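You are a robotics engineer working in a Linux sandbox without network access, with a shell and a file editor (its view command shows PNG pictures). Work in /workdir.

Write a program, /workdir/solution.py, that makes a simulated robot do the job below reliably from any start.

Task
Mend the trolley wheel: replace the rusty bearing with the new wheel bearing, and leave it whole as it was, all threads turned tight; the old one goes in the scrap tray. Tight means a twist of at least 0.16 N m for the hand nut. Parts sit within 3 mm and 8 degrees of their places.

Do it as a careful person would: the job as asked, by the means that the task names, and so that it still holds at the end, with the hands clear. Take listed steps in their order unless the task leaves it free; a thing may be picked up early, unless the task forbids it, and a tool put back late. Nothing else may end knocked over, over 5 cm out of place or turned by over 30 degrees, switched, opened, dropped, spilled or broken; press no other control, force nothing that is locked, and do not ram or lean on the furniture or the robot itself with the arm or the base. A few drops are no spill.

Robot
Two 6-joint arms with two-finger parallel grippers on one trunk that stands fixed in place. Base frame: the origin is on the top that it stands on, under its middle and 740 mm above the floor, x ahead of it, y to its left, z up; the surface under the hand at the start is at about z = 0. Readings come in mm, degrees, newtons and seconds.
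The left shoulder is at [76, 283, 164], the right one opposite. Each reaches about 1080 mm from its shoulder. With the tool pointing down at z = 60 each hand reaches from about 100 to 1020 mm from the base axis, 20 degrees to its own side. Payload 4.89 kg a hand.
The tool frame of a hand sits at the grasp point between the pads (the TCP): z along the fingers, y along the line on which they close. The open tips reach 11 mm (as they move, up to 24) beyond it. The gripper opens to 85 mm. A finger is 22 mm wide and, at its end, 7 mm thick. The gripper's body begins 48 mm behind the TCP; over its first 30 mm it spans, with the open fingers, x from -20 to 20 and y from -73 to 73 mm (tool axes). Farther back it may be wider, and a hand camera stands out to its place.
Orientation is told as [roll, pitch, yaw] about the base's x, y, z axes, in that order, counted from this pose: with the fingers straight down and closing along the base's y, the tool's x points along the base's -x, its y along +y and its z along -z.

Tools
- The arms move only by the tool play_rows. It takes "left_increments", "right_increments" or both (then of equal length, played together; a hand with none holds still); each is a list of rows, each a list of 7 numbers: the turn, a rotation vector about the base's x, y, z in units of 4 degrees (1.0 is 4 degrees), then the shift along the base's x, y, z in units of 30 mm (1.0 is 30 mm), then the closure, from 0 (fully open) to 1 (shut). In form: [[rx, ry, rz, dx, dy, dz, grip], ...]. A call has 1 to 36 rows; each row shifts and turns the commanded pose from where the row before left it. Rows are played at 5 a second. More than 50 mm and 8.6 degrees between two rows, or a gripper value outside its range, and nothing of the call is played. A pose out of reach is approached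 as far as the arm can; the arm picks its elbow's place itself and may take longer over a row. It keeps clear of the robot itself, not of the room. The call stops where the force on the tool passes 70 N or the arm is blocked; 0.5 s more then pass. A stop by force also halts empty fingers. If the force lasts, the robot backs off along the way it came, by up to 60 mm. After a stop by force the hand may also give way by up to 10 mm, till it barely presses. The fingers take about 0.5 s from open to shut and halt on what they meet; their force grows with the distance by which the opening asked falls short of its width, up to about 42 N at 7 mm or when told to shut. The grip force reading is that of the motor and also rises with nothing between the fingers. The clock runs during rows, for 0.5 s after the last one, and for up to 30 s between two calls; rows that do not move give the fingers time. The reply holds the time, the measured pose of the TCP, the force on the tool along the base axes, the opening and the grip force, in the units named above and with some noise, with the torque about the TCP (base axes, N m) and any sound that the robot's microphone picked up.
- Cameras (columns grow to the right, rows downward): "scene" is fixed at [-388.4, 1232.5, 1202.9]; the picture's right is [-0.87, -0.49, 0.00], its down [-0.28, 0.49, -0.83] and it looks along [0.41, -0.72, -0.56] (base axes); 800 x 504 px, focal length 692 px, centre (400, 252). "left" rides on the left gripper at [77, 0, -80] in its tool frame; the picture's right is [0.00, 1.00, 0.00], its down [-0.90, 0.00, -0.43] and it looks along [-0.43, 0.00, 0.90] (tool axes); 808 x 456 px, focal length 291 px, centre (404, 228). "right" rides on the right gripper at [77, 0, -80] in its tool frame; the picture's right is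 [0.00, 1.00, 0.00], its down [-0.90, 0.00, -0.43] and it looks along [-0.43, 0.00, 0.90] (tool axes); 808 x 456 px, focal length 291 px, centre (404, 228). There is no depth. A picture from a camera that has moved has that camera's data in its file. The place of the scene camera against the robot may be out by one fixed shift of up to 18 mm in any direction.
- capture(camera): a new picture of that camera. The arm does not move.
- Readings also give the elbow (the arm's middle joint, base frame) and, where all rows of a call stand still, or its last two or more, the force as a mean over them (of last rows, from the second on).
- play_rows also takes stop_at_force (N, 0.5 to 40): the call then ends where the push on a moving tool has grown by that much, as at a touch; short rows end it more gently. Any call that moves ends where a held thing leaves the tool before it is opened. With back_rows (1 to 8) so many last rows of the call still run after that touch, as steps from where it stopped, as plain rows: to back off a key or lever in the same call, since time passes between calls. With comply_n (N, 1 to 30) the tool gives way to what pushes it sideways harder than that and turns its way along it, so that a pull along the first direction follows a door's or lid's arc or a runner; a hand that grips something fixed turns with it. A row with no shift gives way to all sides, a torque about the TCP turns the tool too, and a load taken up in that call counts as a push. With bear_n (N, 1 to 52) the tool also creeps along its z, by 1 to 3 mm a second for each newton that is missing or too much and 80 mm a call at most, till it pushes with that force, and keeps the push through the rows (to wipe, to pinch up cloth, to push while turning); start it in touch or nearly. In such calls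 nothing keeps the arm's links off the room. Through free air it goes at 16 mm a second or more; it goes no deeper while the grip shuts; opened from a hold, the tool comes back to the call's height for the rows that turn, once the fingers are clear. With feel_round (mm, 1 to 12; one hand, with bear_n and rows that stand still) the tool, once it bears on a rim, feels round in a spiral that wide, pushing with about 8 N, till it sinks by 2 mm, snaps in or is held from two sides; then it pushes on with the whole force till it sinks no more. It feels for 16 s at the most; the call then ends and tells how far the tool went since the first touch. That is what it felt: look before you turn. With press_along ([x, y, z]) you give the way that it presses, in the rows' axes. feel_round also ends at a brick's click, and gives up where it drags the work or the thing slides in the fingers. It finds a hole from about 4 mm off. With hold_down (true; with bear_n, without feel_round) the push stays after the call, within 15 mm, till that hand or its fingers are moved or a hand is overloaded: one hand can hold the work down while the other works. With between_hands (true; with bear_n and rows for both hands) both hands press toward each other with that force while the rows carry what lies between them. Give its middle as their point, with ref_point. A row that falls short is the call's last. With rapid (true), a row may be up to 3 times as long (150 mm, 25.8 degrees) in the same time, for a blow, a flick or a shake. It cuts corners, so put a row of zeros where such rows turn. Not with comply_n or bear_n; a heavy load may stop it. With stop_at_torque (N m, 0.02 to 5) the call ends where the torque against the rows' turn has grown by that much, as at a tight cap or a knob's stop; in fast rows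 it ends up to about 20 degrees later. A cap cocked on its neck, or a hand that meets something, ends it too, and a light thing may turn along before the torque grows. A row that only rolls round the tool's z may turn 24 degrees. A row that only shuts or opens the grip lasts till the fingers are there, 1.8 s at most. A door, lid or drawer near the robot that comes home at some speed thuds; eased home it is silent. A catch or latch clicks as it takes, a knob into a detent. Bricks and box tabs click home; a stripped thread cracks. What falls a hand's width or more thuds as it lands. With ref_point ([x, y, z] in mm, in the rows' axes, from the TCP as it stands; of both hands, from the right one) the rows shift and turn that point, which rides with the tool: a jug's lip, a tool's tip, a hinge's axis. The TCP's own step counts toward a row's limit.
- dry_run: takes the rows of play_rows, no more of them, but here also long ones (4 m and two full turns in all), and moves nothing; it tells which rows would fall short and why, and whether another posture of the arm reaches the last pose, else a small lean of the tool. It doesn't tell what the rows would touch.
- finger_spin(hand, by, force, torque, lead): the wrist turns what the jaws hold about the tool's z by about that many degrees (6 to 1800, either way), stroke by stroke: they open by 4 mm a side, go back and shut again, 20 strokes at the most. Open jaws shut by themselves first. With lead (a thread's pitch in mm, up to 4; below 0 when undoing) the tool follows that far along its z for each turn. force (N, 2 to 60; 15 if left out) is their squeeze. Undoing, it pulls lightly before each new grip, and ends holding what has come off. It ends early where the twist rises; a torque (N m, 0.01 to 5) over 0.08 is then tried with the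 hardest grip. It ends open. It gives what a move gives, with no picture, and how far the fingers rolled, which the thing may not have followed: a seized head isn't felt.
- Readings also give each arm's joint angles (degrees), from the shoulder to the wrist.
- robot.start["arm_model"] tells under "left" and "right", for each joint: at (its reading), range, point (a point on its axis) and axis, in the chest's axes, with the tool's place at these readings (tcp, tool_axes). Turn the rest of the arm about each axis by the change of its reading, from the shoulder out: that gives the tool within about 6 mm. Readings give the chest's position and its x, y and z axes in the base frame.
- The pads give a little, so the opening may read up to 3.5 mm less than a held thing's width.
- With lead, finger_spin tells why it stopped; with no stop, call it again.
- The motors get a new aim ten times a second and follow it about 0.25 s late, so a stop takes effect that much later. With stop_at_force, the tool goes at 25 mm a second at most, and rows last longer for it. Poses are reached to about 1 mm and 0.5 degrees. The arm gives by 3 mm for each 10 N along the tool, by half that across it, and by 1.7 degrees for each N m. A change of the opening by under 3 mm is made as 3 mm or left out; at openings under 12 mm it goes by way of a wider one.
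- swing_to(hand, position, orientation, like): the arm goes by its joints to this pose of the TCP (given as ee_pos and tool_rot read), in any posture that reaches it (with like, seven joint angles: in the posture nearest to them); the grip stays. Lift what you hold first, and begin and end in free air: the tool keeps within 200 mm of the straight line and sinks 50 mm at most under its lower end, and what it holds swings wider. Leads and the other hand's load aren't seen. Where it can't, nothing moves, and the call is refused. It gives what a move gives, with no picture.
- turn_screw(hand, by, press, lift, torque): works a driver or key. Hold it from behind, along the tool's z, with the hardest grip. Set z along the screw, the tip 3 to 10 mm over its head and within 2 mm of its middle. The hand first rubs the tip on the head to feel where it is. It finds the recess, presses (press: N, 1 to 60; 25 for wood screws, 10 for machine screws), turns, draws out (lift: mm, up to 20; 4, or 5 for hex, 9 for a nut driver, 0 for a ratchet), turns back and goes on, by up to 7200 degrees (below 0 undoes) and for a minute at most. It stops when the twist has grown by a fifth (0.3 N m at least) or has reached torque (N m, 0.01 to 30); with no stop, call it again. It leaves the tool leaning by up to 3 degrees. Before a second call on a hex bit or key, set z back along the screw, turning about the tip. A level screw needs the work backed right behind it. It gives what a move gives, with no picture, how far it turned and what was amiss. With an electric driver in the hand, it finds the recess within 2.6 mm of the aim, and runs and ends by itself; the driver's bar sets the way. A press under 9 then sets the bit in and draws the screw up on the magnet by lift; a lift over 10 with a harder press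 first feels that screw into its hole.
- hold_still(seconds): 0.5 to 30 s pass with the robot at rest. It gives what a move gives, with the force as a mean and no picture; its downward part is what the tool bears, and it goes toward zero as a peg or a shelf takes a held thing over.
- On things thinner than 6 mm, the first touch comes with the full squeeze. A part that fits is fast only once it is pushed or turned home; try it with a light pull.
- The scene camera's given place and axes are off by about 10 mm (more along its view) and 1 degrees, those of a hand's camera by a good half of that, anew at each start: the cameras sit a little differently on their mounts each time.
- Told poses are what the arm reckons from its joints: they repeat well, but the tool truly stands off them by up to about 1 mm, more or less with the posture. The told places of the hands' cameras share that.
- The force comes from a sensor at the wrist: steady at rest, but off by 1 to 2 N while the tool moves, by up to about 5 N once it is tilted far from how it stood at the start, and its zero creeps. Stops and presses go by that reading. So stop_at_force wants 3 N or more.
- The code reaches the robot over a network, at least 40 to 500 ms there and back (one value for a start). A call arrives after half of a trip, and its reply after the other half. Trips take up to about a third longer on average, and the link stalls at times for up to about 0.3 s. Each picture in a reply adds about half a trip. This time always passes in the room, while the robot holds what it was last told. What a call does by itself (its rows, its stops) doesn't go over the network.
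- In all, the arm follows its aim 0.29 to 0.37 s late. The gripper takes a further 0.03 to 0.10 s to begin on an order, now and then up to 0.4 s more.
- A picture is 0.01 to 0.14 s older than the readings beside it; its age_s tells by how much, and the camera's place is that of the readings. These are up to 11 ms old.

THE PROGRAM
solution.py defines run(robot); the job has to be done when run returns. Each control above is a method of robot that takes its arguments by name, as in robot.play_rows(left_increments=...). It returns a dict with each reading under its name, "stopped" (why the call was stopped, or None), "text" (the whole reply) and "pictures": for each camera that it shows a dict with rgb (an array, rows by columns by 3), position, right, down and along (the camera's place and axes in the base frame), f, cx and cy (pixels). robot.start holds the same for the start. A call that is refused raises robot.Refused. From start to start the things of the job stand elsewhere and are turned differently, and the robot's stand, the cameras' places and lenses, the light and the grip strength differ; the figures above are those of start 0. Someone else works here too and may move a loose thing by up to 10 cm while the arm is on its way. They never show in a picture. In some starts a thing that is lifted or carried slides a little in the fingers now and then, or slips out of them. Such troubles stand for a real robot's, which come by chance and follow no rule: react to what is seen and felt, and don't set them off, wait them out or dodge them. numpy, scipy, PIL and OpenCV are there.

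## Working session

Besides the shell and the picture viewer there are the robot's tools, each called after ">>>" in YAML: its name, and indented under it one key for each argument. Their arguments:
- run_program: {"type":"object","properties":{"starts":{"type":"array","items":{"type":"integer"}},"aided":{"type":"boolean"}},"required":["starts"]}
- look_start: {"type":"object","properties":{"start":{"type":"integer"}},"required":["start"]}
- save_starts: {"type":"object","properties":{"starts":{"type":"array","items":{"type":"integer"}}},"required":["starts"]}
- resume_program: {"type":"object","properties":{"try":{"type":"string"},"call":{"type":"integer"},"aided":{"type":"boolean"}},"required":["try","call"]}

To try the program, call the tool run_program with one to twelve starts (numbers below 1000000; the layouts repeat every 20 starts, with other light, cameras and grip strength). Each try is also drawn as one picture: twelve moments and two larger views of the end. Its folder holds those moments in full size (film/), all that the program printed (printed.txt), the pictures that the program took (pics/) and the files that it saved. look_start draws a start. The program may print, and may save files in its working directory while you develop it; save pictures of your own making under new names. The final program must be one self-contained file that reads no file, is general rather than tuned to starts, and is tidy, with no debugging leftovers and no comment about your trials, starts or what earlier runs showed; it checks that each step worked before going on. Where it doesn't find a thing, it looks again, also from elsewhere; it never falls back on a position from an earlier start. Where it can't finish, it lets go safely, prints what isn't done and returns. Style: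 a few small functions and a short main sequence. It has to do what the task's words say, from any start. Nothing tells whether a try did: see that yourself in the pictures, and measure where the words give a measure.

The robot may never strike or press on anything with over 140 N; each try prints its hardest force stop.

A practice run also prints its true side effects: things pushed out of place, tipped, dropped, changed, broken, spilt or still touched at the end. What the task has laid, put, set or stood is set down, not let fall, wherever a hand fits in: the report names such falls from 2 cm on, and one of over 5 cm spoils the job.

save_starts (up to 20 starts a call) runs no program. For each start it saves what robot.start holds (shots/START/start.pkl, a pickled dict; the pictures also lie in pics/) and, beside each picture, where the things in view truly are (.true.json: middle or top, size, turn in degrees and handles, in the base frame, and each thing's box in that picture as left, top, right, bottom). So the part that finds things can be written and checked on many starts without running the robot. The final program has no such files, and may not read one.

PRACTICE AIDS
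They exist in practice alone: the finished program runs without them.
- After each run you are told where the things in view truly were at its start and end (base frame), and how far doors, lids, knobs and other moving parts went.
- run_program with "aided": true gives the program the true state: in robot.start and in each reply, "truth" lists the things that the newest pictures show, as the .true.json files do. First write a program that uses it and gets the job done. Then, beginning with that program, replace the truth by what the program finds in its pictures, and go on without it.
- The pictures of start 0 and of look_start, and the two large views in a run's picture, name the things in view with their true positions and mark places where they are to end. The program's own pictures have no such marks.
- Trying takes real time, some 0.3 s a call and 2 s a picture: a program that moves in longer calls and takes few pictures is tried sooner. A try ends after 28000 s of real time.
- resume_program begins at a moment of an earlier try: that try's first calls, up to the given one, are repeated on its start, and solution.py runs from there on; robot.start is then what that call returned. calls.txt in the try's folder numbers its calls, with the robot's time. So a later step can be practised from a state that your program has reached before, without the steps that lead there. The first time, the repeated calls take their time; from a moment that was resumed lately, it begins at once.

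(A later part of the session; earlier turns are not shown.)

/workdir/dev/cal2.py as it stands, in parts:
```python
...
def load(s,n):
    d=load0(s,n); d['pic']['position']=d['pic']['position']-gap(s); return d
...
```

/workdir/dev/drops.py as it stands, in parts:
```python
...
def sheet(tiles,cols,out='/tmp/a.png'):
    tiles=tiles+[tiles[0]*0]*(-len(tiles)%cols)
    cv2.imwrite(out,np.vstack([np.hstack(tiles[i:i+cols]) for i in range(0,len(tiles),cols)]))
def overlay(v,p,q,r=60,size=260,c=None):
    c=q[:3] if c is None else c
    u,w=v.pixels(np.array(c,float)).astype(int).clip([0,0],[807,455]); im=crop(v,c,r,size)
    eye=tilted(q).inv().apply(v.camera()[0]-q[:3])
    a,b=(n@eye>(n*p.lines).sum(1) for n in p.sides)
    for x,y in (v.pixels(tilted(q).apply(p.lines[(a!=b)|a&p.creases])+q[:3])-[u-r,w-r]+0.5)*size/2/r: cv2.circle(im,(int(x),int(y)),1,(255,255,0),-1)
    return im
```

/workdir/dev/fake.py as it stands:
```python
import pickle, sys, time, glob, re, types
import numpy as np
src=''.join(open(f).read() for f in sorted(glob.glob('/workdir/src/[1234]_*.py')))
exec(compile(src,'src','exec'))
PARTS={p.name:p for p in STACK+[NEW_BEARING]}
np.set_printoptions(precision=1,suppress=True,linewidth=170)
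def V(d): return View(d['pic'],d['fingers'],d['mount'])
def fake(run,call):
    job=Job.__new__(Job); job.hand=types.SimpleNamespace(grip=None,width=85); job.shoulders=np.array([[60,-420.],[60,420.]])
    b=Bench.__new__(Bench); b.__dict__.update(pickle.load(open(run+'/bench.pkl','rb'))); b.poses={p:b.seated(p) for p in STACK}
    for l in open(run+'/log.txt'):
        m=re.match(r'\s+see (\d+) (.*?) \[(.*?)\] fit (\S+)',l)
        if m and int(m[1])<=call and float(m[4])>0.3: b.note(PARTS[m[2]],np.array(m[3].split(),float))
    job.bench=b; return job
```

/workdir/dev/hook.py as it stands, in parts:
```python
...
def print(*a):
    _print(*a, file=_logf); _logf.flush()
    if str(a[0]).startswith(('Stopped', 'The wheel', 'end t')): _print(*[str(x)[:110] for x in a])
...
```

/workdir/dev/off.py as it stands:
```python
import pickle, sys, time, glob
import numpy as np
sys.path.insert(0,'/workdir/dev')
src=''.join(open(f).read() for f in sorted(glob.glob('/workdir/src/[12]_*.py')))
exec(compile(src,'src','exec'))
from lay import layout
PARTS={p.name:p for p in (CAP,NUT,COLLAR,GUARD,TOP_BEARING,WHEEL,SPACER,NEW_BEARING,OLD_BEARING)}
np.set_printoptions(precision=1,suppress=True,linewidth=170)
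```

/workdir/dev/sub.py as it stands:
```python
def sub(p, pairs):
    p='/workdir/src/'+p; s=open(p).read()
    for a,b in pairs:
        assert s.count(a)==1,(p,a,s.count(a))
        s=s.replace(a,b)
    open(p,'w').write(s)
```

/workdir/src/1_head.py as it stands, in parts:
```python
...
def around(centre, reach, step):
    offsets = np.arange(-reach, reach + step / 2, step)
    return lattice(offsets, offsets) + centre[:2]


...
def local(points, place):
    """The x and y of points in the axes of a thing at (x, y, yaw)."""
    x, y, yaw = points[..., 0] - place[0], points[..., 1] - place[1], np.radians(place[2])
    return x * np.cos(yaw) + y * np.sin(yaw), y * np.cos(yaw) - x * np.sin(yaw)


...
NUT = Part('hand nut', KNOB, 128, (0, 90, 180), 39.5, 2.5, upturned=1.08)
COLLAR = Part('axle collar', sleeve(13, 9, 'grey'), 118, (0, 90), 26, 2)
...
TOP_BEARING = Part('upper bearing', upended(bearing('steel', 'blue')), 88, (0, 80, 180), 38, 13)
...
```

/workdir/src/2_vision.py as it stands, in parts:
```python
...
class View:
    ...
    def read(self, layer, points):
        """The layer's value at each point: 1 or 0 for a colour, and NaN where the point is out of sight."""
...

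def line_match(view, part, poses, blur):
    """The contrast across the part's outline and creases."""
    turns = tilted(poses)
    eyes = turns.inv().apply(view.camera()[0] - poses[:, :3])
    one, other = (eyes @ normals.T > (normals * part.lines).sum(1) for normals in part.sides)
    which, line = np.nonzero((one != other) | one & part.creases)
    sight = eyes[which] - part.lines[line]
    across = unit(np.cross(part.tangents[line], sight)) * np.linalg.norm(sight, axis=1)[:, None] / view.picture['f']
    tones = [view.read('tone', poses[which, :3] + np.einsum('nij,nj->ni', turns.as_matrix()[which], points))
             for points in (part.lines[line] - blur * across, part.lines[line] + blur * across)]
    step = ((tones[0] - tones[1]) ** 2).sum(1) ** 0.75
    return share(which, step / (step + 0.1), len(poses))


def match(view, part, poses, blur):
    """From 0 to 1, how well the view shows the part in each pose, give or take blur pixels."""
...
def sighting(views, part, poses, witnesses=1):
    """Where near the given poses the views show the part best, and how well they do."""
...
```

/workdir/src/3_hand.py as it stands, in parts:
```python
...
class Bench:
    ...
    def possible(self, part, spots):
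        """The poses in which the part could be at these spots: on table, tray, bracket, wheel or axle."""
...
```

```bash
cd /workdir; cat /tmp/n10.py; echo ------; cat /tmp/n9.py; echo ------; cat dev/hook.py; echo -----; cat dev/flip.py; ls runs | tail -30; diff <(cat src/[0-9]_*.py) dev/clean_v2.py | head -400
```

```text
exec(open('/workdir/dev/fake.py').read())
import re
for run in sorted(glob.glob('/workdir/runs/028_start*')+glob.glob('/workdir/runs/024_start3*')):
    L=open(run+'/log.txt').read(); seen=[]; out=[]
    for n,name,pose,fit in re.findall(r'see (\d+) (hand nut|upper bearing|axle collar) \[([^]]*)\] fit ([\d.]+) v3',L):
        g=np.array(pose.split(),float)
        if float(fit)>0.4 or float(fit)<0.1 or any(apart(g,s)<25 for s in seen): continue
        seen.append(g); fs=[f for f in sorted(glob.glob(run+'/v*.pkl')) if int(f[-8:-4])<=int(n)][-3:]
        vs=[V(pickle.load(open(f,'rb'))) for f in fs]; job=fake(run,int(n)); b=job.bench; res=[]
        for p in (NUT,TOP_BEARING,COLLAR):
            q,f=sighting(vs,p,b.possible(p,around(g,30,3)),2); res.append('%.2f t%d'%(f,q[3]))
        print(run[-7:],n,name,(g[:2]-b.axle).round(),fit,res)
------
exec(open('/workdir/dev/drops.py').read())
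for run,ns in (('028_start1',[205,208,211]),('028_start2',[199,202,205]),('028_start2',[224,229]),('028_start7',[245,248]),('028_start7',[254,260])):
    ds=[pickle.load(open('/workdir/runs/%s/v%04d.pkl'%(run,n),'rb')) for n in ns]; vs=[V(d) for d in ds]
    o=[o for o in ds[0]['truth'] if o['name']=='hand nut'][0]; c=np.array(o['centre'])
    P=resting(NUT,np.c_[around(c+1,30,3),np.zeros(441)],NUT.rests)
    q,f=sighting(vs,NUT,P,2); q2,f2=sighting(vs,NUT,P[(P[:,3]!=90)|(abs((P[:,4]-q[4]+180)%360-180)>90)],2); print(run,o['yaw'],q-np.r_[c,0,0],round(f,2),'| next',q2[3:],round(f2,2))
------


# ---- development hook
import pickle as _pk, time as _time
np.set_printoptions(precision=1, suppress=True, linewidth=200)
_S = {'n': 0, 't': 0, 'drops': 0}
_print = print
_logf = open('log.txt', 'w')
DROP = 0.0
def print(*a):
    _print(*a, file=_logf); _logf.flush()
    if str(a[0]).startswith(('Stopped', 'The wheel', 'end t')): _print(*[str(x)[:110] for x in a])
def _txt(x):
    return x.name if isinstance(x, Part) else 'grip%.0f' % x.pitch if isinstance(x, Grip) else str(x) if isinstance(x, (int, float, np.ndarray)) and np.size(x) < 6 else '_'
def _wrap(cls, name, after=None, big=False):
    f = getattr(cls, name)
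    def g(self, *a, **k):
        hand = self if isinstance(self, Hand) else self.hand
        tag = name + '(' + ','.join(map(_txt, a[-3:])) + ')'
        if big: print('==', tag, 't', _S['t'], 'call', _S['n']); _S['tag'] = tag
        try: r = f(self, *a, **k)
        except Trouble as e:
            if not hasattr(e, 'told'): e.told = 1; print('  !!', tag, e, hand.pose, hand.width, 'call', _S['n'])
            raise
        if after: print('  ', tag, '->', after(self, hand, a, r))
        return r
    setattr(cls, name, g)
class _Rob:
    def __init__(s, r): s.r = r; s.start = r.start; s.Refused = r.Refused; s.dice = np.random.default_rng(int(r.start['pictures']['right']['rgb'].sum()) % 100000)
    def __getattr__(s, n):
        def call(**k):
            _S['n'] += 1; hand = _S.get('hand'); rows = k.get('right_increments')
            if n == 'play_rows' and hand and hand.grip and len(k) == 1 and len(rows) > 3 and hand.pose[2] > 30 and not (hand.grip.part is NUT and abs(rows[0][2]) > 0.5 and abs(rows[0][3]) + abs(rows[0][4]) < 0.01) and s.dice.random() < DROP * (0.5 if _S['t'] - _S.get('last drop', -99) < 150 else 1):
                i = int(s.dice.integers(0, len(rows) - 1)); _S['drops'] += 1; _S['last drop'] = _S['t']
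                print('  ** DROP', hand.grip.part.name, 'row', i, 'of', len(rows), 'from', hand.pose)
                s.r.play_rows(right_increments=rows[:i] + [r[:6] + [1 - (hand.width + 4) / 85] for r in rows[i:i + 4]]); _S['n'] += 1
                k = {'right_increments': [[0] * 6 + [rows[0][6]]]}
            r = getattr(s.r, n)(**k); _S['last'] = r
            if 'time' in r: _S['t'] = r['time']; _S['read'] = r
            if n != 'dry_run':
                for l in r['text'].splitlines():
                    if not l.startswith(('time', 'stops so far', 'left_', 'right_', 'chest', 'right joints allow', 'left joints allow', 'head pan')) and 'as much as was asked' not in l and n != 'capture': print('      >>', _S['n'], l[:200])
            elif 'every row' not in r['text']: print('      dry:', r['text'][:120].replace('\n', ' '))
            return r
        return call
_look = Hand.look
def _l(self):
    v = _look(self); t = _S['last'].get('truth'); _S['truth'] = t
    screens = [self.turn.apply(finger_points(self.width, side)) + self.pose[:3] for side in (-1, 1)]
    if self.grip: screens.append(self.grip.part.points(self.grip.part_at(self.pose)))
    _pk.dump({'pic': v.picture, 'fingers': screens, 'mount': v.mount.copy(), 'truth': t, 'pose': self.pose, 'width': self.width, 'tag': _S.get('tag'), 'n': _S['n']}, open('v%04d.pkl' % _S['n'], 'wb'))
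    return v
Hand.look = _l
_sighting = sighting
def sighting(views, part, poses, witnesses=1):
    t0 = _time.process_time(); pose, fit = _sighting(views, part, poses, witnesses); note = ''
    c = [o for o in _S.get('truth') or [] if 'tilt' in o]
    if c:
        o = min(c, key=lambda o: np.linalg.norm(o['centre'] - pose[:3])); note = '| %s err %s tilt %s' % (o['name'], pose[:3] - o['centre'], o['tilt'])
    print('   see', _S['n'], part.name, pose, 'fit %.2f' % fit, 'v%d' % len(views), '%.1fs' % (_time.process_time() - t0), note)
    return pose, fit
def _gb(job, hand, a, r):
    b = job.bench; _S['hand'] = hand
    _pk.dump(b.__dict__ | {'poses': None}, open('bench.pkl', 'wb'))
    return b.axle, 'mount', hand.mount, 'bracket', b.bracket, 'tray', b.tray, 'leaf', b.leaflet, 'edge', b.far_edge
_st = lambda j, h, a, r: '%s %s w %s F %s' % (r, h.pose, h.width, _S['read']['right_ft_force'])
for _n in ('pick_up', 'put_on', 'set_down', 'search', 'recover'): _wrap(Job, _n, big=True)
_wrap(Job, 'map_bench', _gb); _wrap(Job, 'spot_tray', lambda j, h, a, r: j.bench.tray); _wrap(Job, 'approach', lambda j, h, a, r: (_txt(r[0]), r[0] is a[0].grip, h.pose))
_wrap(Hand, 'feel_to', _st); _wrap(Hand, 'close', _st); _wrap(Hand, 'move')
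_wrap(Job, 'tighten', lambda j, h, a, r: 'z %.1f T %.2f' % (h.pose[2], h.twist))
_run = run
def run(robot):
    _run(_Rob(robot)); print('end t', _S['t'], 'calls', _S['n'], 'test drops', _S['drops'], 'cpu %.0f' % _time.process_time())
-----

def _flip_run(robot):
    job = Job(robot); get_ready(robot, job)
    for part in (CAP, NUT, COLLAR, GUARD):
        persist(job, take_off, part)
    for part in (GUARD, NUT, CAP):
        for n in range(3):
            if job.bench.poses[part][3] == 180: break
            print('== FLIP', part.name)
            lean = part.lean; part.lean = lambda pitch: lean(pitch + 180)
            stays = job.stays; g = part.grip
            try:
                ways = job.ways_to_grip
                job.ways_to_grip = lambda p: (w for w in ways(p) if w[0] is not p.grip)
                job.pick_up(part); job.park()
            except Trouble as e: print('flip trouble', e); job.recover(part, 1)
            finally: del part.lean; del job.ways_to_grip
        print('== FLIPPED', part.name, job.bench.poses[part])
    for part in (GUARD, COLLAR, NUT, CAP):
        persist(job, refit, part)
    print('The wheel is whole.')
    withdraw(job)
_run = _flip_run
023_start0
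023_start12
023_start13
023_start14
023_start3
023_start4
023_start5
023_start6
023_start8
023_start9
024_start21
024_start22
024_start24
024_start25
024_start26
024_start27
024_start28
024_start29
024_start30
024_start33
025_start100
025_start101
025_start102
025_start103
026_start0
027_start1
027_start2
028_start1
028_start2
028_start7
23,24c23
< PLATE_TOP = 6
< BRACKET = [(41, 75, 0, 0, PLATE_TOP), (13, 24, 0, -79, 17), (13, 24, 0, 79, 17), (3, 75, 39, 0, 32)]  # box and top
---
> BRACKET_TOP = 26
27c26
< PITCHES = (0, LEAN, 20, -20, 40, -40, 57, 65)  # at which the hand can work at the table
---
> PITCHES = (0, 20, -20, LEAN, 40, -40, 57, 70)  # at which the hand can work at the table
93,96d91
< def wrist_at(pose):
<     return pose[:3] - attitude(*pose[3:]).apply([0, 0, 242])
< 
< 
133,134c128,129
<         """The hand's pitches, first those at which letting go does most to right the part."""
<         return sorted(PITCHES, key=lambda pitch: self.part.awry(pitch - self.pitch))
---
>         """The hand's pitches, first those that leave the part nearest to its right way up."""
>         return sorted(PITCHES, key=lambda pitch: self.part.lean(pitch - self.pitch))
144d138
<     upturned: the weight of a match upside down; over 1 where that side has the faint lines.
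147,148c141,142
<     def __init__(self, name, profile, seat, rests, width, hold, pitch=0, ahead=0, upturned=0.9):
<         self.name, self.rests, self.upturned = name, rests, upturned
---
>     def __init__(self, name, profile, seat, rests, width, hold, pitch=0, ahead=0):
>         self.name, self.rests = name, rests
186,192d179
<     def awry(self, pitch):
<         """How bad it is to let go at this pitch: the part falls upright, or stays on its side, or tumbles."""
<         lean = self.lean(pitch)
<         if lean < np.degrees(np.arctan2(2 * self.radius, self.height)) - 3:
<             return lean
<         return 90 + min(rest / 2 + 5 * abs(lean - rest) for rest in self.rests)
< 
204,205c191,192
< def sleeve(radius, height, colour):
<     return [(6.7, height, colour), (radius, height, colour), (radius, 0, colour), (6.7, 0, '')]
---
> def washer(bore, radius, height, colour, side):
>     return [(bore, height, colour), (radius, height, side), (radius, 0, colour), (bore, 0, '')]
208,209c195,196
< def bearing(metal, seal):
<     return [(6.3, 19, metal), (8.5, 19, seal), (12, 19, metal), (14.4, 19, metal), (14.4, 8, metal), (19, 8, metal),
---
> def bearing(metal, side, seal):
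>     return [(6.3, 19, metal), (8.5, 19, seal), (12, 19, metal), (14.4, 19, side), (14.4, 8, metal), (19, 8, side),
224,227c211,213
< KNOB = [(6.4, 15, 'steel'), (19.7, 15, 'steel'), (19.7, 3, 'steel'), (11, 3, 'steel'), (11, 0, 'steel'), (6.4, 0, '')]
< CAP = Part('hub cap', DOME, 145.5, (0, 90, 180), 28, 3, upturned=1.15)
< NUT = Part('hand nut', KNOB, 128, (0, 90, 180), 39.5, 2.5, upturned=1.08)
< COLLAR = Part('axle collar', sleeve(13, 9, 'grey'), 118, (0, 90), 26, 2)
---
> CAP = Part('hub cap', DOME, 145.5, (0, 90, 180), 28, 3)
> NUT = Part('hand nut', washer(6.4, 19.7, 15, 'grey', 'plain'), 128, (0,), 39.5, 2.5)
> COLLAR = Part('axle collar', washer(6.7, 13, 9, 'grey', 'grey'), 118, (0,), 26, 2)
229c215
< TOP_BEARING = Part('upper bearing', upended(bearing('steel', 'blue')), 88, (0, 80, 180), 38, 13)
---
> TOP_BEARING = Part('upper bearing', upended(bearing('grey', 'plain', 'blue')), 88, (0, 80, 180), 38, 13)
231,233c217,219
< SPACER = Part('spacer', sleeve(11, 32, 'yellow'), 56, (0, 90), 22, 16, LEAN, 4)
< NEW_BEARING = Part('new bearing', bearing('steel', 'blue'), 37, (0, 100, 180), 29, 12, LEAN, 7)
< OLD_BEARING = Part('rusty bearing', bearing('rust', 'plain'), 37, (0, 100, 180), 29, 12, LEAN, 7)
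---
> SPACER = Part('spacer', washer(6.7, 11, 32, 'yellow', 'yellow'), 56, (0, 90), 22, 16, LEAN, 4)
> NEW_BEARING = Part('new bearing', bearing('grey', 'plain', 'blue'), 37, (0, 100, 180), 29, 12, LEAN, 7)
> OLD_BEARING = Part('rusty bearing', bearing('rust', 'rust', 'plain'), 37, (0, 100, 180), 29, 12, LEAN, 7)
264c250
<         masks['grey'] = masks['steel'] = masks['thing'] & ~masks['dark'] & (abs(warm - tint) < 0.3)
---
>         masks['grey'] = masks['thing'] & ~masks['dark'] & (abs(warm - tint) < 0.3)
315c301
<     """The share of the faces toward the camera that have their colour. Steel mirrors the table unless it faces up."""
---
>     """The share of the faces toward the camera that have their colour."""
318,321c304,306
<     axes, colours, values = turns.as_matrix()[which], part.colours[face], np.zeros(len(face))
<     points = poses[which, :3] + np.einsum('nij,nj->ni', axes, part.faces[face])
<     colours = np.where((colours == 'steel') & ((axes[:, 2] * part.normals[face]).sum(1) < 0.4), 'plain', colours)
<     for name in {'plain', *part.colours}:
---
>     points = poses[which, :3] + np.einsum('nij,nj->ni', turns.as_matrix()[which], part.faces[face])
>     colours, values = part.colours[face], np.zeros(len(face))
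>     for name in set(part.colours):
352c337
<     probe = part.radius * np.vstack([spin([(0.55, 0), (0.85, 0)], 4), UP[:3]])
---
>     probe = spin([(0.55 * part.radius, 0), (0.85 * part.radius, 0)], 4)
355c340
<     score = coloured * np.select([usual, poses[:, 3] == 180], [1, part.upturned], 0.9)
---
>     score = coloured * np.where(usual, 1, 0.9)
396,398c381
<     bare = np.zeros(len(CELLS), bool)
<     for view in views:
<         bare |= view.read('table', np.pad(CELLS, ((0, 0), (0, 1)))) == 1
---
>     bare = sum(view.read('table', np.pad(CELLS, ((0, 0), (0, 1)))) == 1 for view in views) > 0
411c394
<     probes = [(lattice([-6, 6], [-95, -85, 85, 95], [12]), 'thing'), (lattice([-30, 30], [-88, 88], [0]), 'table')]
---
>     probes = [(lattice([-6, 6], [-84, -76, 76, 84], [20]), 'thing'), (lattice([-30, 30], [-85, 85], [10]), 'table')]
585c568,569
<     along, wrist = turn.apply([0, 0, 1]), wrist_at(pose)
---
>     along = turn.apply([0, 0, 1])
>     wrist = pose[:3] - 242 * along
597,598c581,582
< def outside(points, place, half_x, half_y, middle_x=0, middle_y=0):
<     """How far points are outside a box of a thing at (x, y, yaw), as seen from above."""
---
> def outside(points, place, half_x, half_y):
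>     """How far points are outside a rectangle at (x, y, yaw), as seen from above."""
600c584
<     return np.maximum(abs(x - middle_x) - half_x, abs(y - middle_y) - half_y)
---
>     return np.maximum(abs(x) - half_x, abs(y) - half_y)
625a610,612
>     def off_bracket(self, points):
>         return np.minimum(outside(points, self.bracket, 42, 62), outside(points, self.bracket, 16, 95))
> 
630c617,618
<         return outside(points, self.leaflet, LEAFLET_SIZE[0] / 2, LEAFLET_SIZE[1] / 2, LEAFLET_SIZE[0] / 2)
---
>         depth, across = local(points, self.leaflet)
>         return np.maximum(abs(depth - LEAFLET_SIZE[0] / 2) - LEAFLET_SIZE[0] / 2, abs(across) - LEAFLET_SIZE[1] / 2)
642,646c630,634
<         return np.max([*(top * (apart(points, middle) < radius + margin) for middle, radius, top in discs),
<                        *(top * (outside(points, self.bracket, *box) < margin) for *box, top in BRACKET),
<                        np.where(abs(wall) < margin + 3, TRAY_SIZE[2], TRAY_FLOOR * (wall < 0)),
<                        slope * (self.off_leaflet(points) < margin + 10),
<                        700 * (points[:, 0] + margin > self.far_edge)], 0)
---
>         return np.max([top * (apart(points, middle) < radius + margin) for middle, radius, top in discs] + [
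>             BRACKET_TOP * (self.off_bracket(points) < margin),
>             np.where(abs(wall) < margin + 3, TRAY_SIZE[2], TRAY_FLOOR * (wall < 0)),
>             slope * (self.off_leaflet(points) < margin + 10),
>             700 * (points[:, 0] + margin > self.far_edge)], 0)
650,652c638
<         free = (spots[:, 0] < self.far_edge) & (spots[:, 1] > self.side_edge)
<         free &= (self.off_leaflet(spots) > 0) & (apart(spots, self.axle) > 25)
<         plate, *walls = (outside(spots, self.bracket, *box) for *box, _ in BRACKET)
---
>         free = (self.off_leaflet(spots) > 0) & (spots[:, 0] < self.far_edge) & (apart(spots, self.axle) > 25)
656,657c642,644
<         floors = np.c_[spots, np.select([plate < 0, self.off_tray(spots) < 0], [PLATE_TOP, TRAY_FLOOR])]
<         poses = [resting(part, floors[free & (np.min(walls, 0) > 0)], part.rests)]
---
>         floors = np.c_[spots, np.select([outside(spots, self.bracket, 42, 62) < 0, self.off_tray(spots) < 0],
>                                         [BRACKET_TOP, TRAY_FLOOR])]
>         poses = [resting(part, floors[free & (apart(spots, self.axle) > 36)], part.rests)]
689d675
<         self.blocked = []  # poses of the hand that it did not get down to
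710,712c696,697
<             if clear and apart(wrist_at(pose), self.shoulders[0]) > 250:
<                 failures = sum(apart(pose, bad) < 15 and abs((yaw - bad[4] + 90) % 180 - 90) < 40 for bad in self.blocked)
<                 ranked.append((abs(yaw - 90 * (pose[3] < 0)) - 100 * clear + 400 * failures, pose))
---
>             if clear and apart(pose[:3] - attitude(*pose[3:]).apply([0, 0, 242]), self.shoulders[0]) > 250:
>                 ranked.append((abs(yaw - 90 * (pose[3] < 0)) - 100 * clear, pose))
717,719c702,703
<         hand, start = self.hand, self.hand.pose
<         first, last = (np.r_[wrist_at(pose), 0, pose[4]] for pose in (start, goal))
<         for via in ([], [first, np.r_[self.shoulders[0] + 300, 0, 0, (start[4] + goal[4]) / 2], last]):
---
>         hand, start, middle = self.hand, self.hand.pose, np.r_[self.shoulders[0] + [300, 300], 0]
>         for via in ([], [np.r_[middle, start[3:]], np.r_[middle, goal[3:]]]):
780,782c764
<         right, left = apart(CELLS, self.shoulders[:, None])
<         covered = (bare_table(views) < 10) | (apart(CELLS, bench.axle) < WHEEL.radius)
<         poses = bench.possible(part, CELLS[covered & (right > 200) & (left > 110)])
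---
>         poses = bench.possible(part, CELLS[(bare_table(views) < 10) | (apart(CELLS, bench.axle) < WHEEL.radius)])
813c795
<             for grip, side in sorted(ways, key=lambda way: part.awry(way[0].righting()[0] - way[0].pitch) // 15):
---
>             for grip, side in sorted(ways, key=lambda way: part.lean(way[0].righting()[0] - way[0].pitch) // 15):
826,837c808,816
<     def stays(self, part):
<         """Whether one picture shows the part still as it was last seen. Takes down where it shows it."""
<         bench, before = self.bench, self.bench.poses[part]
<         spots = around(before, 9 if bench.on_axle(before) else 120, 3)
<         pose, fit = sighting([self.hand.look()], part, bench.possible(part, spots))
<         if fit > FAINT:
<             bench.note(part, pose)
<         return fit > FAINT and np.linalg.norm((bench.poses[part] - before)[:4]) < 5
< 
<     def examine(self, part):
<         """Find out from several sides where and how the part lies."""
<         self.search(part, [self.hand.look()] + self.look_at(self.bench.poses[part], 150))
---
>     def stays(self, part, reach):
>         """Look whether the part is still as it was last seen, and take down any change."""
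>         before = self.bench.poses[part]
>         pose, fit = sighting([self.hand.look()], part, self.bench.possible(part, around(before, reach, 3)))
>         self.bench.note(part, pose)
>         same = np.linalg.norm((self.bench.poses[part] - before)[:4]) < 5
>         if fit < (FAINT if same else SEEN):
>             raise Trouble(f'the {part.name} is not where it was seen')
>         return same
846c825
<         for by_feel in (False, False, True):
---
>         for attempt in range(6):
848,860c827,838
<             if by_feel or self.stays(part):
<                 pose = grip.hand_at(np.r_[bench.poses[part][:3], place[3:]])
<                 if hand.feel_to(pose, 4) and hand.pose[2] > pose[2] + 2.5:
<                     self.blocked.append(pose)
<                     raise Trouble(f'something is in the way of the fingers at the {part.name}')
<                 if by_feel or bench.on_axle(place) or self.between_fingers(part):
<                     break
<                 hand.move(hand.pose + HOVER * UP)
<             self.examine(part)
<         hand.close(grip)
<         del bench.poses[part]
<         self.lift()
<         return grip is part.grip and place[2] < part.height / 2 + TRAY_FLOOR + 1
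---
>             if not self.stays(part, 9 if bench.on_axle(place) else 120):
>                 continue
>             pose = grip.hand_at(np.r_[bench.poses[part][:3], place[3:]])
>             if hand.feel_to(pose, 4) and hand.pose[2] > pose[2] + 2.5:
>                 raise Trouble(f'something is in the way of the fingers at the {part.name}')
>             if bench.on_axle(place) or attempt > 2 or self.between_fingers(part):
>                 hand.close(grip)
>                 del bench.poses[part]
>                 self.lift()
>                 return grip is part.grip and place[2] < part.height / 2 + TRAY_FLOOR + 1
>             hand.move(hand.pose + HOVER * UP)
>         raise Trouble(f'the {part.name} does not stay put')
874,884c852,853
<     def release(self, place):
<         """Let go of the load in this place, draw the hand back, and see how the part has come to rest."""
<         hand, part = self.hand, self.hand.grip.part
<         hand.let_go()
<         self.bench.poses[part] = place
<         hand.move(hand.pose + HOVER * UP)
<         if not self.stays(part):
<             self.examine(part)
< 
<     def set_down(self, spots_for, floor):
<         """Stand the load on the first spot that will do, as near to its right way up as the grip allows."""
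---
>     def set_down(self, spots, floor, pitches):
>         """Lower the load on the first of the spots that will do, let go, and see how it comes to rest."""
886,892c855,865
<         for pitch in np.subtract(grip.righting(), grip.pitch):
<             for spot in islice(spots_for(grip.part), 30):
<                 pose = self.go(self.hand_poses(grip, np.r_[spot, floor + grip.part.depth(pitch), pitch])[:5], HOVER)
<                 if pose is not None:
<                     hand.feel_to(pose - 12 * UP, 3)
<                     if hand.pose[2] < pose[2] + 10:
<                         return self.release(grip.part_at(pose))
---
>         for spot in spots:
>             places = [np.r_[spot, floor + grip.part.depth(pitch - grip.pitch), pitch - grip.pitch] for pitch in pitches]
>             pose = self.go((pose for place in places for pose in self.hand_poses(grip, place)[:5]), HOVER)
>             if pose is not None:
>                 hand.feel_to(pose - 12 * UP, 3)
>                 if hand.pose[2] < pose[2] + 10:
>                     hand.let_go()
>                     hand.move(hand.pose + HOVER * UP)
>                     self.bench.poses[grip.part] = grip.part_at(pose)
>                     self.stays(grip.part, 120)
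>                     return
898,899c871
<         ease = np.min([right - 280, 800 - right, left - 270, apart(CELLS, [0, 0]) - 130], 0)
<         room = np.minimum(bench.room_for(part), ease)
---
>         room = np.min([bench.room_for(part), right - 280, 800 - right, left - 270, apart(CELLS, [0, 0]) - 130], 0)
903,904c875
<         score = np.minimum(room, 50) + 0.15 * np.minimum(ease, 100)
<         score -= 0.04 * apart(CELLS, bench.axle) + 0.1 * local(CELLS, bench.leaflet)[0].clip(0)
---
>         score = np.minimum(room, 50) - 0.04 * apart(CELLS, bench.axle) - 0.1 * local(CELLS, bench.leaflet)[0].clip(0)
913c884,885
<         self.set_down(self.spots_for, 0)
---
>         """Stand the load on a free spot of the table, as near to its right way up as this grip allows."""
>         self.set_down(self.spots_for(self.hand.grip.part), 0, self.hand.grip.righting()[:1])
967,968c939,942
<         self.release(bench.seated(part))
<         if (bench.poses[part] != bench.seated(part)).any():
---
>         hand.let_go()
>         hand.move(hand.pose + HOVER * UP)
>         bench.poses[part] = bench.seated(part)
>         if not self.stays(part, 9):
976,978c950,953
<         else:
<             self.hand.let_go()
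<             self.hand.feel_to(self.hand.pose + HOVER * UP, 10)
---
>             return True
>         self.hand.let_go()
>         self.hand.feel_to(self.hand.pose + HOVER * UP, 10)
>         return False
982,986c957,962
<         self.free_hand()
<         views = self.look_at(self.hand.pose * (1 - UP), 260, [0])
<         views += self.look_at(self.bench.seated(WHEEL), 200, [0, 120]) + self.survey(30 * (attempt % 3 - 1))
<         self.spot_tray()
<         self.search(part, views)
---
>         spot = np.r_[self.hand.pose[:2], 0]
>         if not self.free_hand():
>             views = self.look_at(spot, 260, [0]) + self.look_at(self.bench.seated(WHEEL), 200, [0, 120])
>             views += self.survey(30 * (attempt % 3 - 1))
>             self.spot_tray()
>             self.search(part, views)
999c975
<     job.set_down(lambda _: [job.bench.tray[:2]], TRAY_FLOOR)
---
>     job.set_down([job.bench.tray[:2]], TRAY_FLOOR, job.hand.grip.righting())
1013c989
< def persist(job, step, part, attempts=10):
---
> def persist(job, step, part, attempts=6):
1026c1002
<     shift = (np.array([160, 220, 710]) - robot.start['left_ee_pos']) / 30 / 14
---
>     shift = (np.array([330, 480, 620]) - robot.start['left_ee_pos']) / 30 / 14
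```

```bash
cd /workdir; cat dev/fake.py; cat dev/drops.py; cat dev/t_drop.py; time python3 /tmp/n10.py
```

```text
import pickle, sys, time, glob, re, types
import numpy as np
src=''.join(open(f).read() for f in sorted(glob.glob('/workdir/src/[1234]_*.py')))
exec(compile(src,'src','exec'))
PARTS={p.name:p for p in STACK+[NEW_BEARING]}
np.set_printoptions(precision=1,suppress=True,linewidth=170)
def V(d): return View(d['pic'],d['fingers'],d['mount'])
def fake(run,call):
    job=Job.__new__(Job); job.hand=types.SimpleNamespace(grip=None,width=85); job.shoulders=np.array([[60,-420.],[60,420.]])
    b=Bench.__new__(Bench); b.__dict__.update(pickle.load(open(run+'/bench.pkl','rb'))); b.poses={p:b.seated(p) for p in STACK}
    for l in open(run+'/log.txt'):
        m=re.match(r'\s+see (\d+) (.*?) \[(.*?)\] fit (\S+)',l)
        if m and int(m[1])<=call and float(m[4])>0.3: b.note(PARTS[m[2]],np.array(m[3].split(),float))
    job.bench=b; return job
exec(open('/workdir/dev/off.py').read())
import cv2
NAMES = {'hub cap': 'hub cap', 'hand nut': 'hand nut', 'axle collar': 'axle collar', 'thread guard': 'thread guard', 'upper bearing': 'wheel bearing', 'wheel': 'spoked wheel', 'spacer': 'spacer tube', 'rusty bearing': 'rusty bearing', 'new bearing': 'wheel bearing'}
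def events(pattern='/workdir/runs/019_start*'):
    """(run, part name, mode, far views, near views, truth, bench)"""
    for run in sorted(glob.glob(pattern)):
        groups=[]; bench=pickle.load(open(run+'/bench.pkl','rb')); new=None
        for f in sorted(glob.glob(run+'/v*.pkl')):
            d=pickle.load(open(f,'rb')); d['file']=f
            if not d['tag']:
                for o in d['truth']:
                    if o['name']=='wheel bearing' and o['centre'][2]<15: new=np.array(o['centre'])
            if not d['tag'] or ':' not in d['tag']: continue
            kind,name,mode=d['tag'].split(':')
            if not groups or groups[-1][1:3]!=[name,mode]: groups.append([run,name,mode,[],[],None,bench])
            groups[-1][3 if kind=='far' else 4].append(d)
            c=[o for o in d['truth'] if o['name']==NAMES[name] and not (name=='thread guard' and 30<o['centre'][2]<34 and o['tilt']>170) and not (name=='upper bearing' and np.linalg.norm(o['centre']-new)<8)]
            if c: groups[-1][5]=c[0]
        yield from groups
def V(d): return View(d['pic'],d['fingers'],d['mount'])
def crop(v,c,r=60,size=260,img=None):
    u,w=v.pixels(np.array(c,float)).astype(int).clip([0,0],[807,455])
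    im=np.pad(v.picture['rgb'] if img is None else img,((200,200),(200,200),(0,0)))[w+200-r:w+200+r,u+200-r:u+200+r]
    return np.ascontiguousarray(cv2.resize(im,(size,size),interpolation=cv2.INTER_CUBIC)[...,::-1])
def sheet(tiles,cols,out='/tmp/a.png'):
    tiles=tiles+[tiles[0]*0]*(-len(tiles)%cols)
    cv2.imwrite(out,np.vstack([np.hstack(tiles[i:i+cols]) for i in range(0,len(tiles),cols)]))
def overlay(v,p,q,r=60,size=260,c=None):
    c=q[:3] if c is None else c
    u,w=v.pixels(np.array(c,float)).astype(int).clip([0,0],[807,455]); im=crop(v,c,r,size)
    eye=tilted(q).inv().apply(v.camera()[0]-q[:3])
    a,b=(n@eye>(n*p.lines).sum(1) for n in p.sides)
    for x,y in (v.pixels(tilted(q).apply(p.lines[(a!=b)|a&p.creases])+q[:3])-[u-r,w-r]+0.5)*size/2/r: cv2.circle(im,(int(x),int(y)),1,(255,255,0),-1)
    return im
exec(open('/workdir/dev/drops.py').read())
from multiprocessing import Pool
ORDER=[CAP,NUT,COLLAR,GUARD,TOP_BEARING,WHEEL,SPACER,OLD_BEARING]
def poses(p,b,c,reach,step):
    xy=around(c,reach,step); r=apart(xy,b['axle']); wheel=ORDER.index(p)<5
    al,ac=local(xy,b['bracket']); onb=(abs(al)<42)&(abs(ac)<62)
    fl=np.c_[xy,np.where((r<62)&wheel,87,np.where(onb,26,0))]
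    dep,acr=local(xy,b['leaflet']); fl=fl[(r>p.radius+6)&~((dep>0)&(abs(acr)<210))]
    P=resting(p,fl,p.rests); P=P[(P[:,2]<60)|(P[:,3]%180==0)]
    P=np.vstack([P,lattice(b['axle'][:1],b['axle'][1:],np.arange(p.seat,165+p.height/2,2),[0],[0]),lattice(b['axle'][:1],b['axle'][1:],[148+p.height/2],[30],np.arange(0,360,45))])
    return P[apart(P,c)<reach*1.5]
def job(e):
    run,name,mode,far,near,o,b=e; p=PARTS[name]
    if not far or o is None: return
    t0=time.time(); c=np.array(o['centre']); fv=[V(d) for d in far]
    P=poses(p,b,c+[11,17,0],150,4)
    q,s=sighting(fv,p,P,W); t1=time.time()
    qf,sf=sighting(fv,p,P[np.linalg.norm(P[:,:3]-c,axis=1)>p.radius+12],W)
    line='%s %-13s true %s t%3d | far %s t%4.0f %.2f (%.1fs) false %.2f t%d at %s'%(run[-2:],name,(c-[*b['axle'],0]).round(),o['tilt'],(q[:3]-c).round(),q[3],s,t1-t0,sf,qf[3],(qf[:3]-[*b['axle'],0]).round())
    if near:
        nv=[V(d) for d in near]; t1=time.time()
        q,s=sighting(nv,p,poses(p,b,c+[3,2,0],20,2),2)
        line+=' | near %s t%4.0f %.2f (%.1fs)'%(q[:3]-c,q[3],s,time.time()-t1)
    return line
W=int(sys.argv[1])
if __name__=='__main__':
    E=list(events()); seen=set(); keep=[]
    for e in E:
        if e[5] is None: continue
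        if apart(e[5]['centre'],e[6]['axle'])<2:
            if (e[1] in seen) or e[0][-2:] in('14','15'): continue
            seen.add(e[1])
        keep.append(e)
    for l in Pool().map(job,keep,1):
        if l: print(l)
start30 200 upper bearing [-5. 82.] 0.22 ['0.41 t90', '0.53 t80', '0.29 t90']
start30 940 upper bearing [ -4. -85.] 0.19 ['0.22 t90', '0.22 t80', '0.35 t90']
start30 2146 upper bearing [ 262. -605.] 0.16 ['0.17 t90', '0.24 t80', '0.24 t90']
start33 801 axle collar [80. -5.] 0.18 ['0.29 t90', '0.27 t80', '0.26 t90']
start33 814 axle collar [  0. -91.] 0.32 ['0.40 t90', '0.50 t80', '0.29 t90']
start33 836 axle collar [ 34. -19.] 0.26 ['0.37 t90', '0.38 t80', '0.33 t90']
start33 930 axle collar [-34.  10.] 0.27 ['0.21 t90', '0.24 t80', '0.29 t90']
start33 1011 axle collar [ 0. 91.] 0.31 ['0.30 t90', '0.31 t80', '0.29 t90']
start33 1025 axle collar [ 251. -281.] 0.20 ['0.23 t90', '0.23 t80', '0.21 t0']
_start1 221 hand nut [ -1. -84.] 0.26 ['0.26 t90', '0.21 t80', '0.36 t90']
_start1 230 hand nut [ -54. -211.] 0.14 ['0.11 t90', '0.08 t80', '0.15 t90']
_start1 307 hand nut [-6. -2.] 0.24 ['0.25 t90', '0.59 t0', '0.37 t90']
_start1 420 hand nut [61. 11.] 0.13 ['0.32 t90', '0.24 t80', '0.30 t90']
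_start1 458 hand nut [17. 38.] 0.25 ['0.28 t90', '0.52 t0', '0.30 t90']
_start1 611 hand nut [ 2. 86.] 0.32 ['0.32 t90', '0.22 t80', '0.39 t90']
_start1 621 hand nut [-24.  28.] 0.19 ['0.30 t90', '0.56 t0', '0.31 t90']
_start1 650 hand nut [ 31. -27.] 0.22 ['0.32 t90', '0.59 t0', '0.34 t90']
_start1 1113 hand nut [ 236. -604.] 0.16 ['0.19 t90', '0.21 t80', '0.20 t90']
_start1 1212 hand nut [-395.  -95.] 0.20 ['0.21 t90', '0.23 t80', '0.24 t90']
_start1 1633 hand nut [32. 11.] 0.27 ['0.35 t90', '0.30 t80', '0.62 t0']
_start1 1733 hand nut [ 118. -422.] 0.19 ['0.38 t90', '0.23 t80', '0.32 t90']
_start2 234 hand nut [  2. -84.] 0.27 ['0.31 t90', '0.20 t80', '0.31 t90']
_start2 289 hand nut [78.  3.] 0.20 ['0.33 t90', '0.29 t80', '0.30 t90']
_start2 300 hand nut [-18.  29.] 0.21 ['0.24 t90', '0.57 t0', '0.32 t90']
_start2 310 hand nut [37. 21.] 0.15 ['0.28 t90', '0.61 t0', '0.23 t90']
_start2 718 hand nut [ 36. -12.] 0.24 ['0.32 t90', '0.25 t80', '0.63 t0']
_start2 756 hand nut [-5. 85.] 0.32 ['0.32 t90', '0.46 t80', '0.31 t90']
_start2 832 hand nut [-241.  -46.] 0.21 ['0.21 t90', '0.21 t80', '0.26 t90']
_start2 941 hand nut [-4.  3.] 0.24 ['0.25 t90', '0.25 t80', '0.59 t0']
_start2 1085 hand nut [-13. -59.] 0.20 ['0.31 t90', '0.33 t80', '0.25 t90']
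_start2 1188 hand nut [  9. -20.] 0.21 ['0.24 t90', '0.30 t80', '0.64 t0']
_start7 260 hand nut [ -0. -85.] 0.28 ['0.22 t90', '0.21 t80', '0.37 t90']
_start7 273 hand nut [131. -16.] 0.19 ['0.31 t90', '0.35 t80', '0.45 t90']
_start7 292 hand nut [20. 94.] 0.16 ['0.24 t180', '0.45 t80', '0.27 t90']
_start7 408 hand nut [34. 29.] 0.16 ['0.30 t90', '0.57 t0', '0.29 t90']
_start7 431 hand nut [218. 235.] 0.14 ['0.17 t90', '0.22 t80', '0.18 t90']
_start7 470 hand nut [151.  86.] 0.13 ['0.21 t90', '0.27 t80', '0.21 t90']
_start7 485 hand nut [84. 22.] 0.15 ['0.21 t90', '0.24 t80', '0.18 t90']
_start7 498 hand nut [ 42. -17.] 0.22 ['0.32 t90', '0.30 t80', '0.38 t90']
_start7 574 hand nut [-4. 86.] 0.31 ['0.34 t90', '0.37 t80', '0.25 t0']
_start7 599 hand nut [-7. -1.] 0.25 ['0.24 t0', '0.60 t0', '0.28 t90']
_start7 845 hand nut [-31.  16.] 0.19 ['0.22 t90', '0.34 t80', '0.54 t0']
_start7 913 hand nut [-273. -109.] 0.20 ['0.21 t90', '0.21 t80', '0.28 t90']
_start7 998 hand nut [ 18. -37.] 0.21 ['0.27 t90', '0.26 t80', '0.52 t0']
real	1m11.788s
user	2m3.220s
sys	0m0.183s
```

```bash
cd /workdir; cat > /tmp/n11.py <<'E'
exec(open('/workdir/dev/drops.py').read())
exec(open('/workdir/dev/fake.py').read())
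tiles=[]
for run,n,off,p in (('024_start30',200,(-5,82),TOP_BEARING),('024_start33',814,(0,-91),TOP_BEARING),('028_start2',756,(-5,85),TOP_BEARING),('028_start7',292,(20,94),TOP_BEARING),('028_start7',273,(131,-16),COLLAR),('028_start1',1733,(118,-422),NUT)):
    run='/workdir/runs/'+run
    fs=[f for f in sorted(glob.glob(run+'/v*.pkl')) if int(f[-8:-4])<=int(n)][-3:]
    vs=[V(pickle.load(open(f,'rb'))) for f in fs]; b=fake(run,n).bench
    q,f=sighting(vs,p,b.possible(p,around(b.axle+off,30,3)),2); print(p.name,q,f,np.round(local(q,b.bracket)),[round(float(match(v,p,q[None],1.2)[0]),2) for v in vs])
    tiles+=[overlay(v,p,q) for v in vs]
sheet(tiles,6)
E
python3 /tmp/n11.py
```

```text
upper bearing [249.1 168.1  18.5  80.  358.6] 0.45278578430687566 [-5. 86.] [0.5, 0.4, 0.06]
upper bearing [250.1  -0.5  18.5  80.    0.2] 0.5020799099185709 [ -6. -82.] [0.4, 0.6, 0.07]
upper bearing [199.4 116.3  18.5  80.   -1.9] 0.46453690322094177 [-5. 84.] [0.52, 0.41, 0.07]
upper bearing [256.7 163.1  18.5  80.  359.2] 0.43782619471875117 [ 3. 81.] [0.42, 0.46, 0.09]
axle collar [388.1  60.3  13.   90.  173.4] 0.4418888375265326 [134. -21.] [0.36, 0.52, 0.18]
hand nut [ 463.9 -330.8   19.7   90.   311.3] 0.38019692178514397 [ 110. -412.] [0.22, 0.47, 0.29]
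```

View /tmp/a.png

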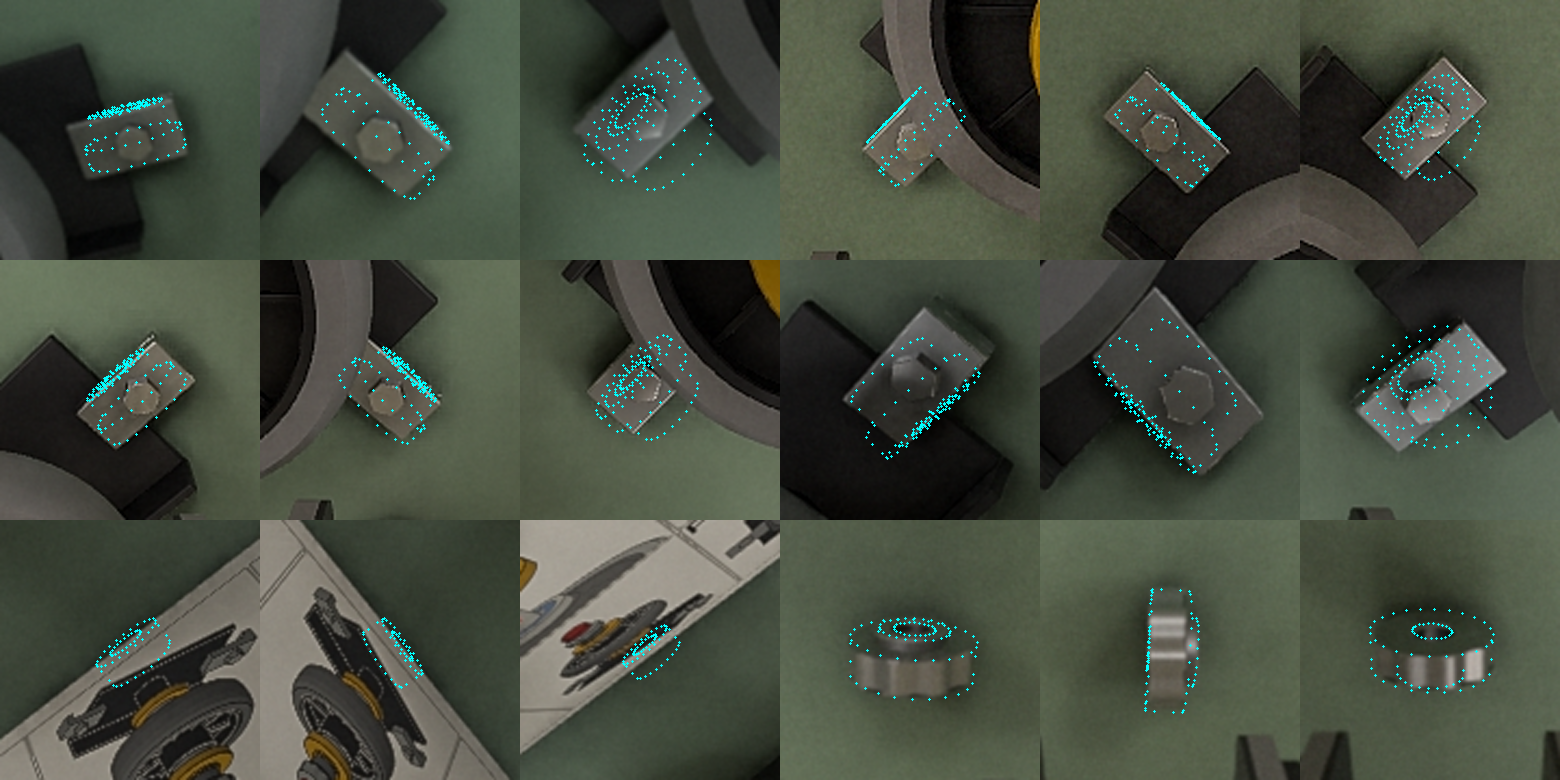

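```bash
cd /workdir; cat dev/sub.py; python3 - <<'E'
exec(open('dev/sub.py').read())
sub('2_vision.py' if 'def line_match' in open('src/2_vision.py').read() else '1_head.py',[("""    one, other = (eyes @ normals.T > (normals * part.lines).sum(1) for normals in part.sides)
""","""    grazing = 0.2 * np.linalg.norm(eyes, axis=1, keepdims=True)
    one, other = (eyes @ normals.T > (normals * part.lines).sum(1) + grazing * abs(normals[:, 2])
                  for normals in part.sides)
""")])
sub('3_hand.py',[("free & (np.min(walls, 0) > 0)","free & (np.min(walls, 0) > part.height / 2)")])
E
python3 /tmp/n10.py; python3 /tmp/n9.py
```

```text
def sub(p, pairs):
    p='/workdir/src/'+p; s=open(p).read()
    for a,b in pairs:
        assert s.count(a)==1,(p,a,s.count(a))
        s=s.replace(a,b)
    open(p,'w').write(s)
start30 200 upper bearing [-5. 82.] 0.22 ['0.18 t90', '0.18 t80', '0.22 t90']
start30 940 upper bearing [ -4. -85.] 0.19 ['0.20 t90', '0.19 t80', '0.17 t90']
start30 2146 upper bearing [ 262. -605.] 0.16 ['0.25 t90', '0.14 t80', '0.24 t90']
start33 801 axle collar [80. -5.] 0.18 ['0.29 t90', '0.22 t80', '0.25 t90']
start33 814 axle collar [  0. -91.] 0.32 ['0.24 t90', '0.20 t80', '0.23 t90']
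start33 836 axle collar [ 34. -19.] 0.26 ['0.35 t90', '0.38 t80', '0.30 t90']
start33 930 axle collar [-34.  10.] 0.27 ['0.23 t90', '0.20 t80', '0.25 t90']
start33 1011 axle collar [ 0. 91.] 0.31 ['0.29 t90', '0.23 t80', '0.28 t90']
start33 1025 axle collar [ 251. -281.] 0.20 ['0.20 t90', '0.16 t80', '0.22 t90']
_start1 221 hand nut [ -1. -84.] 0.26 ['0.19 t90', '0.18 t80', '0.19 t90']
_start1 230 hand nut [ -54. -211.] 0.14 ['0.13 t90', '0.10 t80', '0.15 t90']
_start1 307 hand nut [-6. -2.] 0.24 ['0.25 t90', '0.59 t0', '0.39 t90']
_start1 420 hand nut [61. 11.] 0.13 ['0.30 t90', '0.21 t80', '0.25 t90']
_start1 458 hand nut [17. 38.] 0.25 ['0.25 t180', '0.52 t0', '0.28 t90']
_start1 611 hand nut [ 2. 86.] 0.32 ['0.16 t90', '0.16 t80', '0.17 t90']
_start1 621 hand nut [-24.  28.] 0.19 ['0.23 t90', '0.56 t0', '0.34 t90']
_start1 650 hand nut [ 31. -27.] 0.22 ['0.27 t90', '0.59 t0', '0.29 t0']
_start1 1113 hand nut [ 236. -604.] 0.16 ['0.19 t90', '0.21 t80', '0.18 t90']
_start1 1212 hand nut [-395.  -95.] 0.20 ['0.20 t90', '0.20 t80', '0.23 t90']
_start1 1633 hand nut [32. 11.] 0.27 ['0.28 t90', '0.29 t80', '0.62 t0']
_start1 1733 hand nut [ 118. -422.] 0.19 ['0.33 t90', '0.18 t80', '0.29 t90']
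_start2 234 hand nut [  2. -84.] 0.27 ['0.20 t90', '0.19 t80', '0.27 t90']
_start2 289 hand nut [78.  3.] 0.20 ['0.33 t90', '0.20 t80', '0.30 t90']
_start2 300 hand nut [-18.  29.] 0.21 ['0.24 t90', '0.57 t0', '0.32 t90']
_start2 310 hand nut [37. 21.] 0.15 ['0.26 t90', '0.61 t0', '0.28 t90']
_start2 718 hand nut [ 36. -12.] 0.24 ['0.26 t90', '0.22 t80', '0.63 t0']
_start2 756 hand nut [-5. 85.] 0.32 ['0.29 t90', '0.21 t80', '0.27 t90']
_start2 832 hand nut [-241.  -46.] 0.21 ['0.21 t90', '0.21 t80', '0.24 t90']
_start2 941 hand nut [-4.  3.] 0.24 ['0.24 t180', '0.21 t80', '0.59 t0']
_start2 1085 hand nut [-13. -59.] 0.20 ['0.26 t90', '0.25 t80', '0.23 t90']
_start2 1188 hand nut [  9. -20.] 0.21 ['0.24 t90', '0.24 t80', '0.64 t0']
_start7 260 hand nut [ -0. -85.] 0.28 ['0.19 t90', '0.18 t80', '0.18 t90']
_start7 273 hand nut [131. -16.] 0.19 ['0.34 t90', '0.27 t80', '0.48 t90']
_start7 292 hand nut [20. 94.] 0.16 ['0.17 t90', '0.20 t80', '0.27 t90']
_start7 408 hand nut [34. 29.] 0.16 ['0.25 t90', '0.57 t0', '0.31 t90']
_start7 431 hand nut [218. 235.] 0.14 ['0.19 t90', '0.14 t80', '0.23 t90']
_start7 470 hand nut [151.  86.] 0.13 ['0.20 t90', '0.19 t80', '0.20 t90']
_start7 485 hand nut [84. 22.] 0.15 ['0.22 t90', '0.20 t80', '0.18 t90']
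_start7 498 hand nut [ 42. -17.] 0.22 ['0.30 t90', '0.26 t80', '0.34 t90']
_start7 574 hand nut [-4. 86.] 0.31 ['0.20 t90', '0.18 t80', '0.16 t90']
_start7 599 hand nut [-7. -1.] 0.25 ['0.25 t90', '0.60 t0', '0.28 t0']
_start7 845 hand nut [-31.  16.] 0.19 ['0.23 t90', '0.23 t80', '0.54 t0']
_start7 913 hand nut [-273. -109.] 0.20 ['0.22 t90', '0.21 t80', '0.25 t90']
_start7 998 hand nut [ 18. -37.] 0.21 ['0.21 t90', '0.21 t80', '0.52 t0']
028_start1 -135.0 [ -0.7   0.9   0.7  90.  312.4] 0.38 | next [ 90.  141.4] 0.29
028_start2 76.0 [  0.6  -1.1  -0.3  90.  -17.1] 0.49 | next [ 90.  162.5] 0.42
028_start2 76.0 [  1.    0.   -0.3  90.  -14.3] 0.42 | next [ 90. 164.] 0.31
028_start7 -166.0 [ -1.1   2.2   0.7  90.  288.7] 0.41 | next [ 90.  104.1] 0.4
028_start7 -166.0 [  0.5   0.6   0.7  90.  102.1] 0.43 | next [ 90.  285.8] 0.25
```

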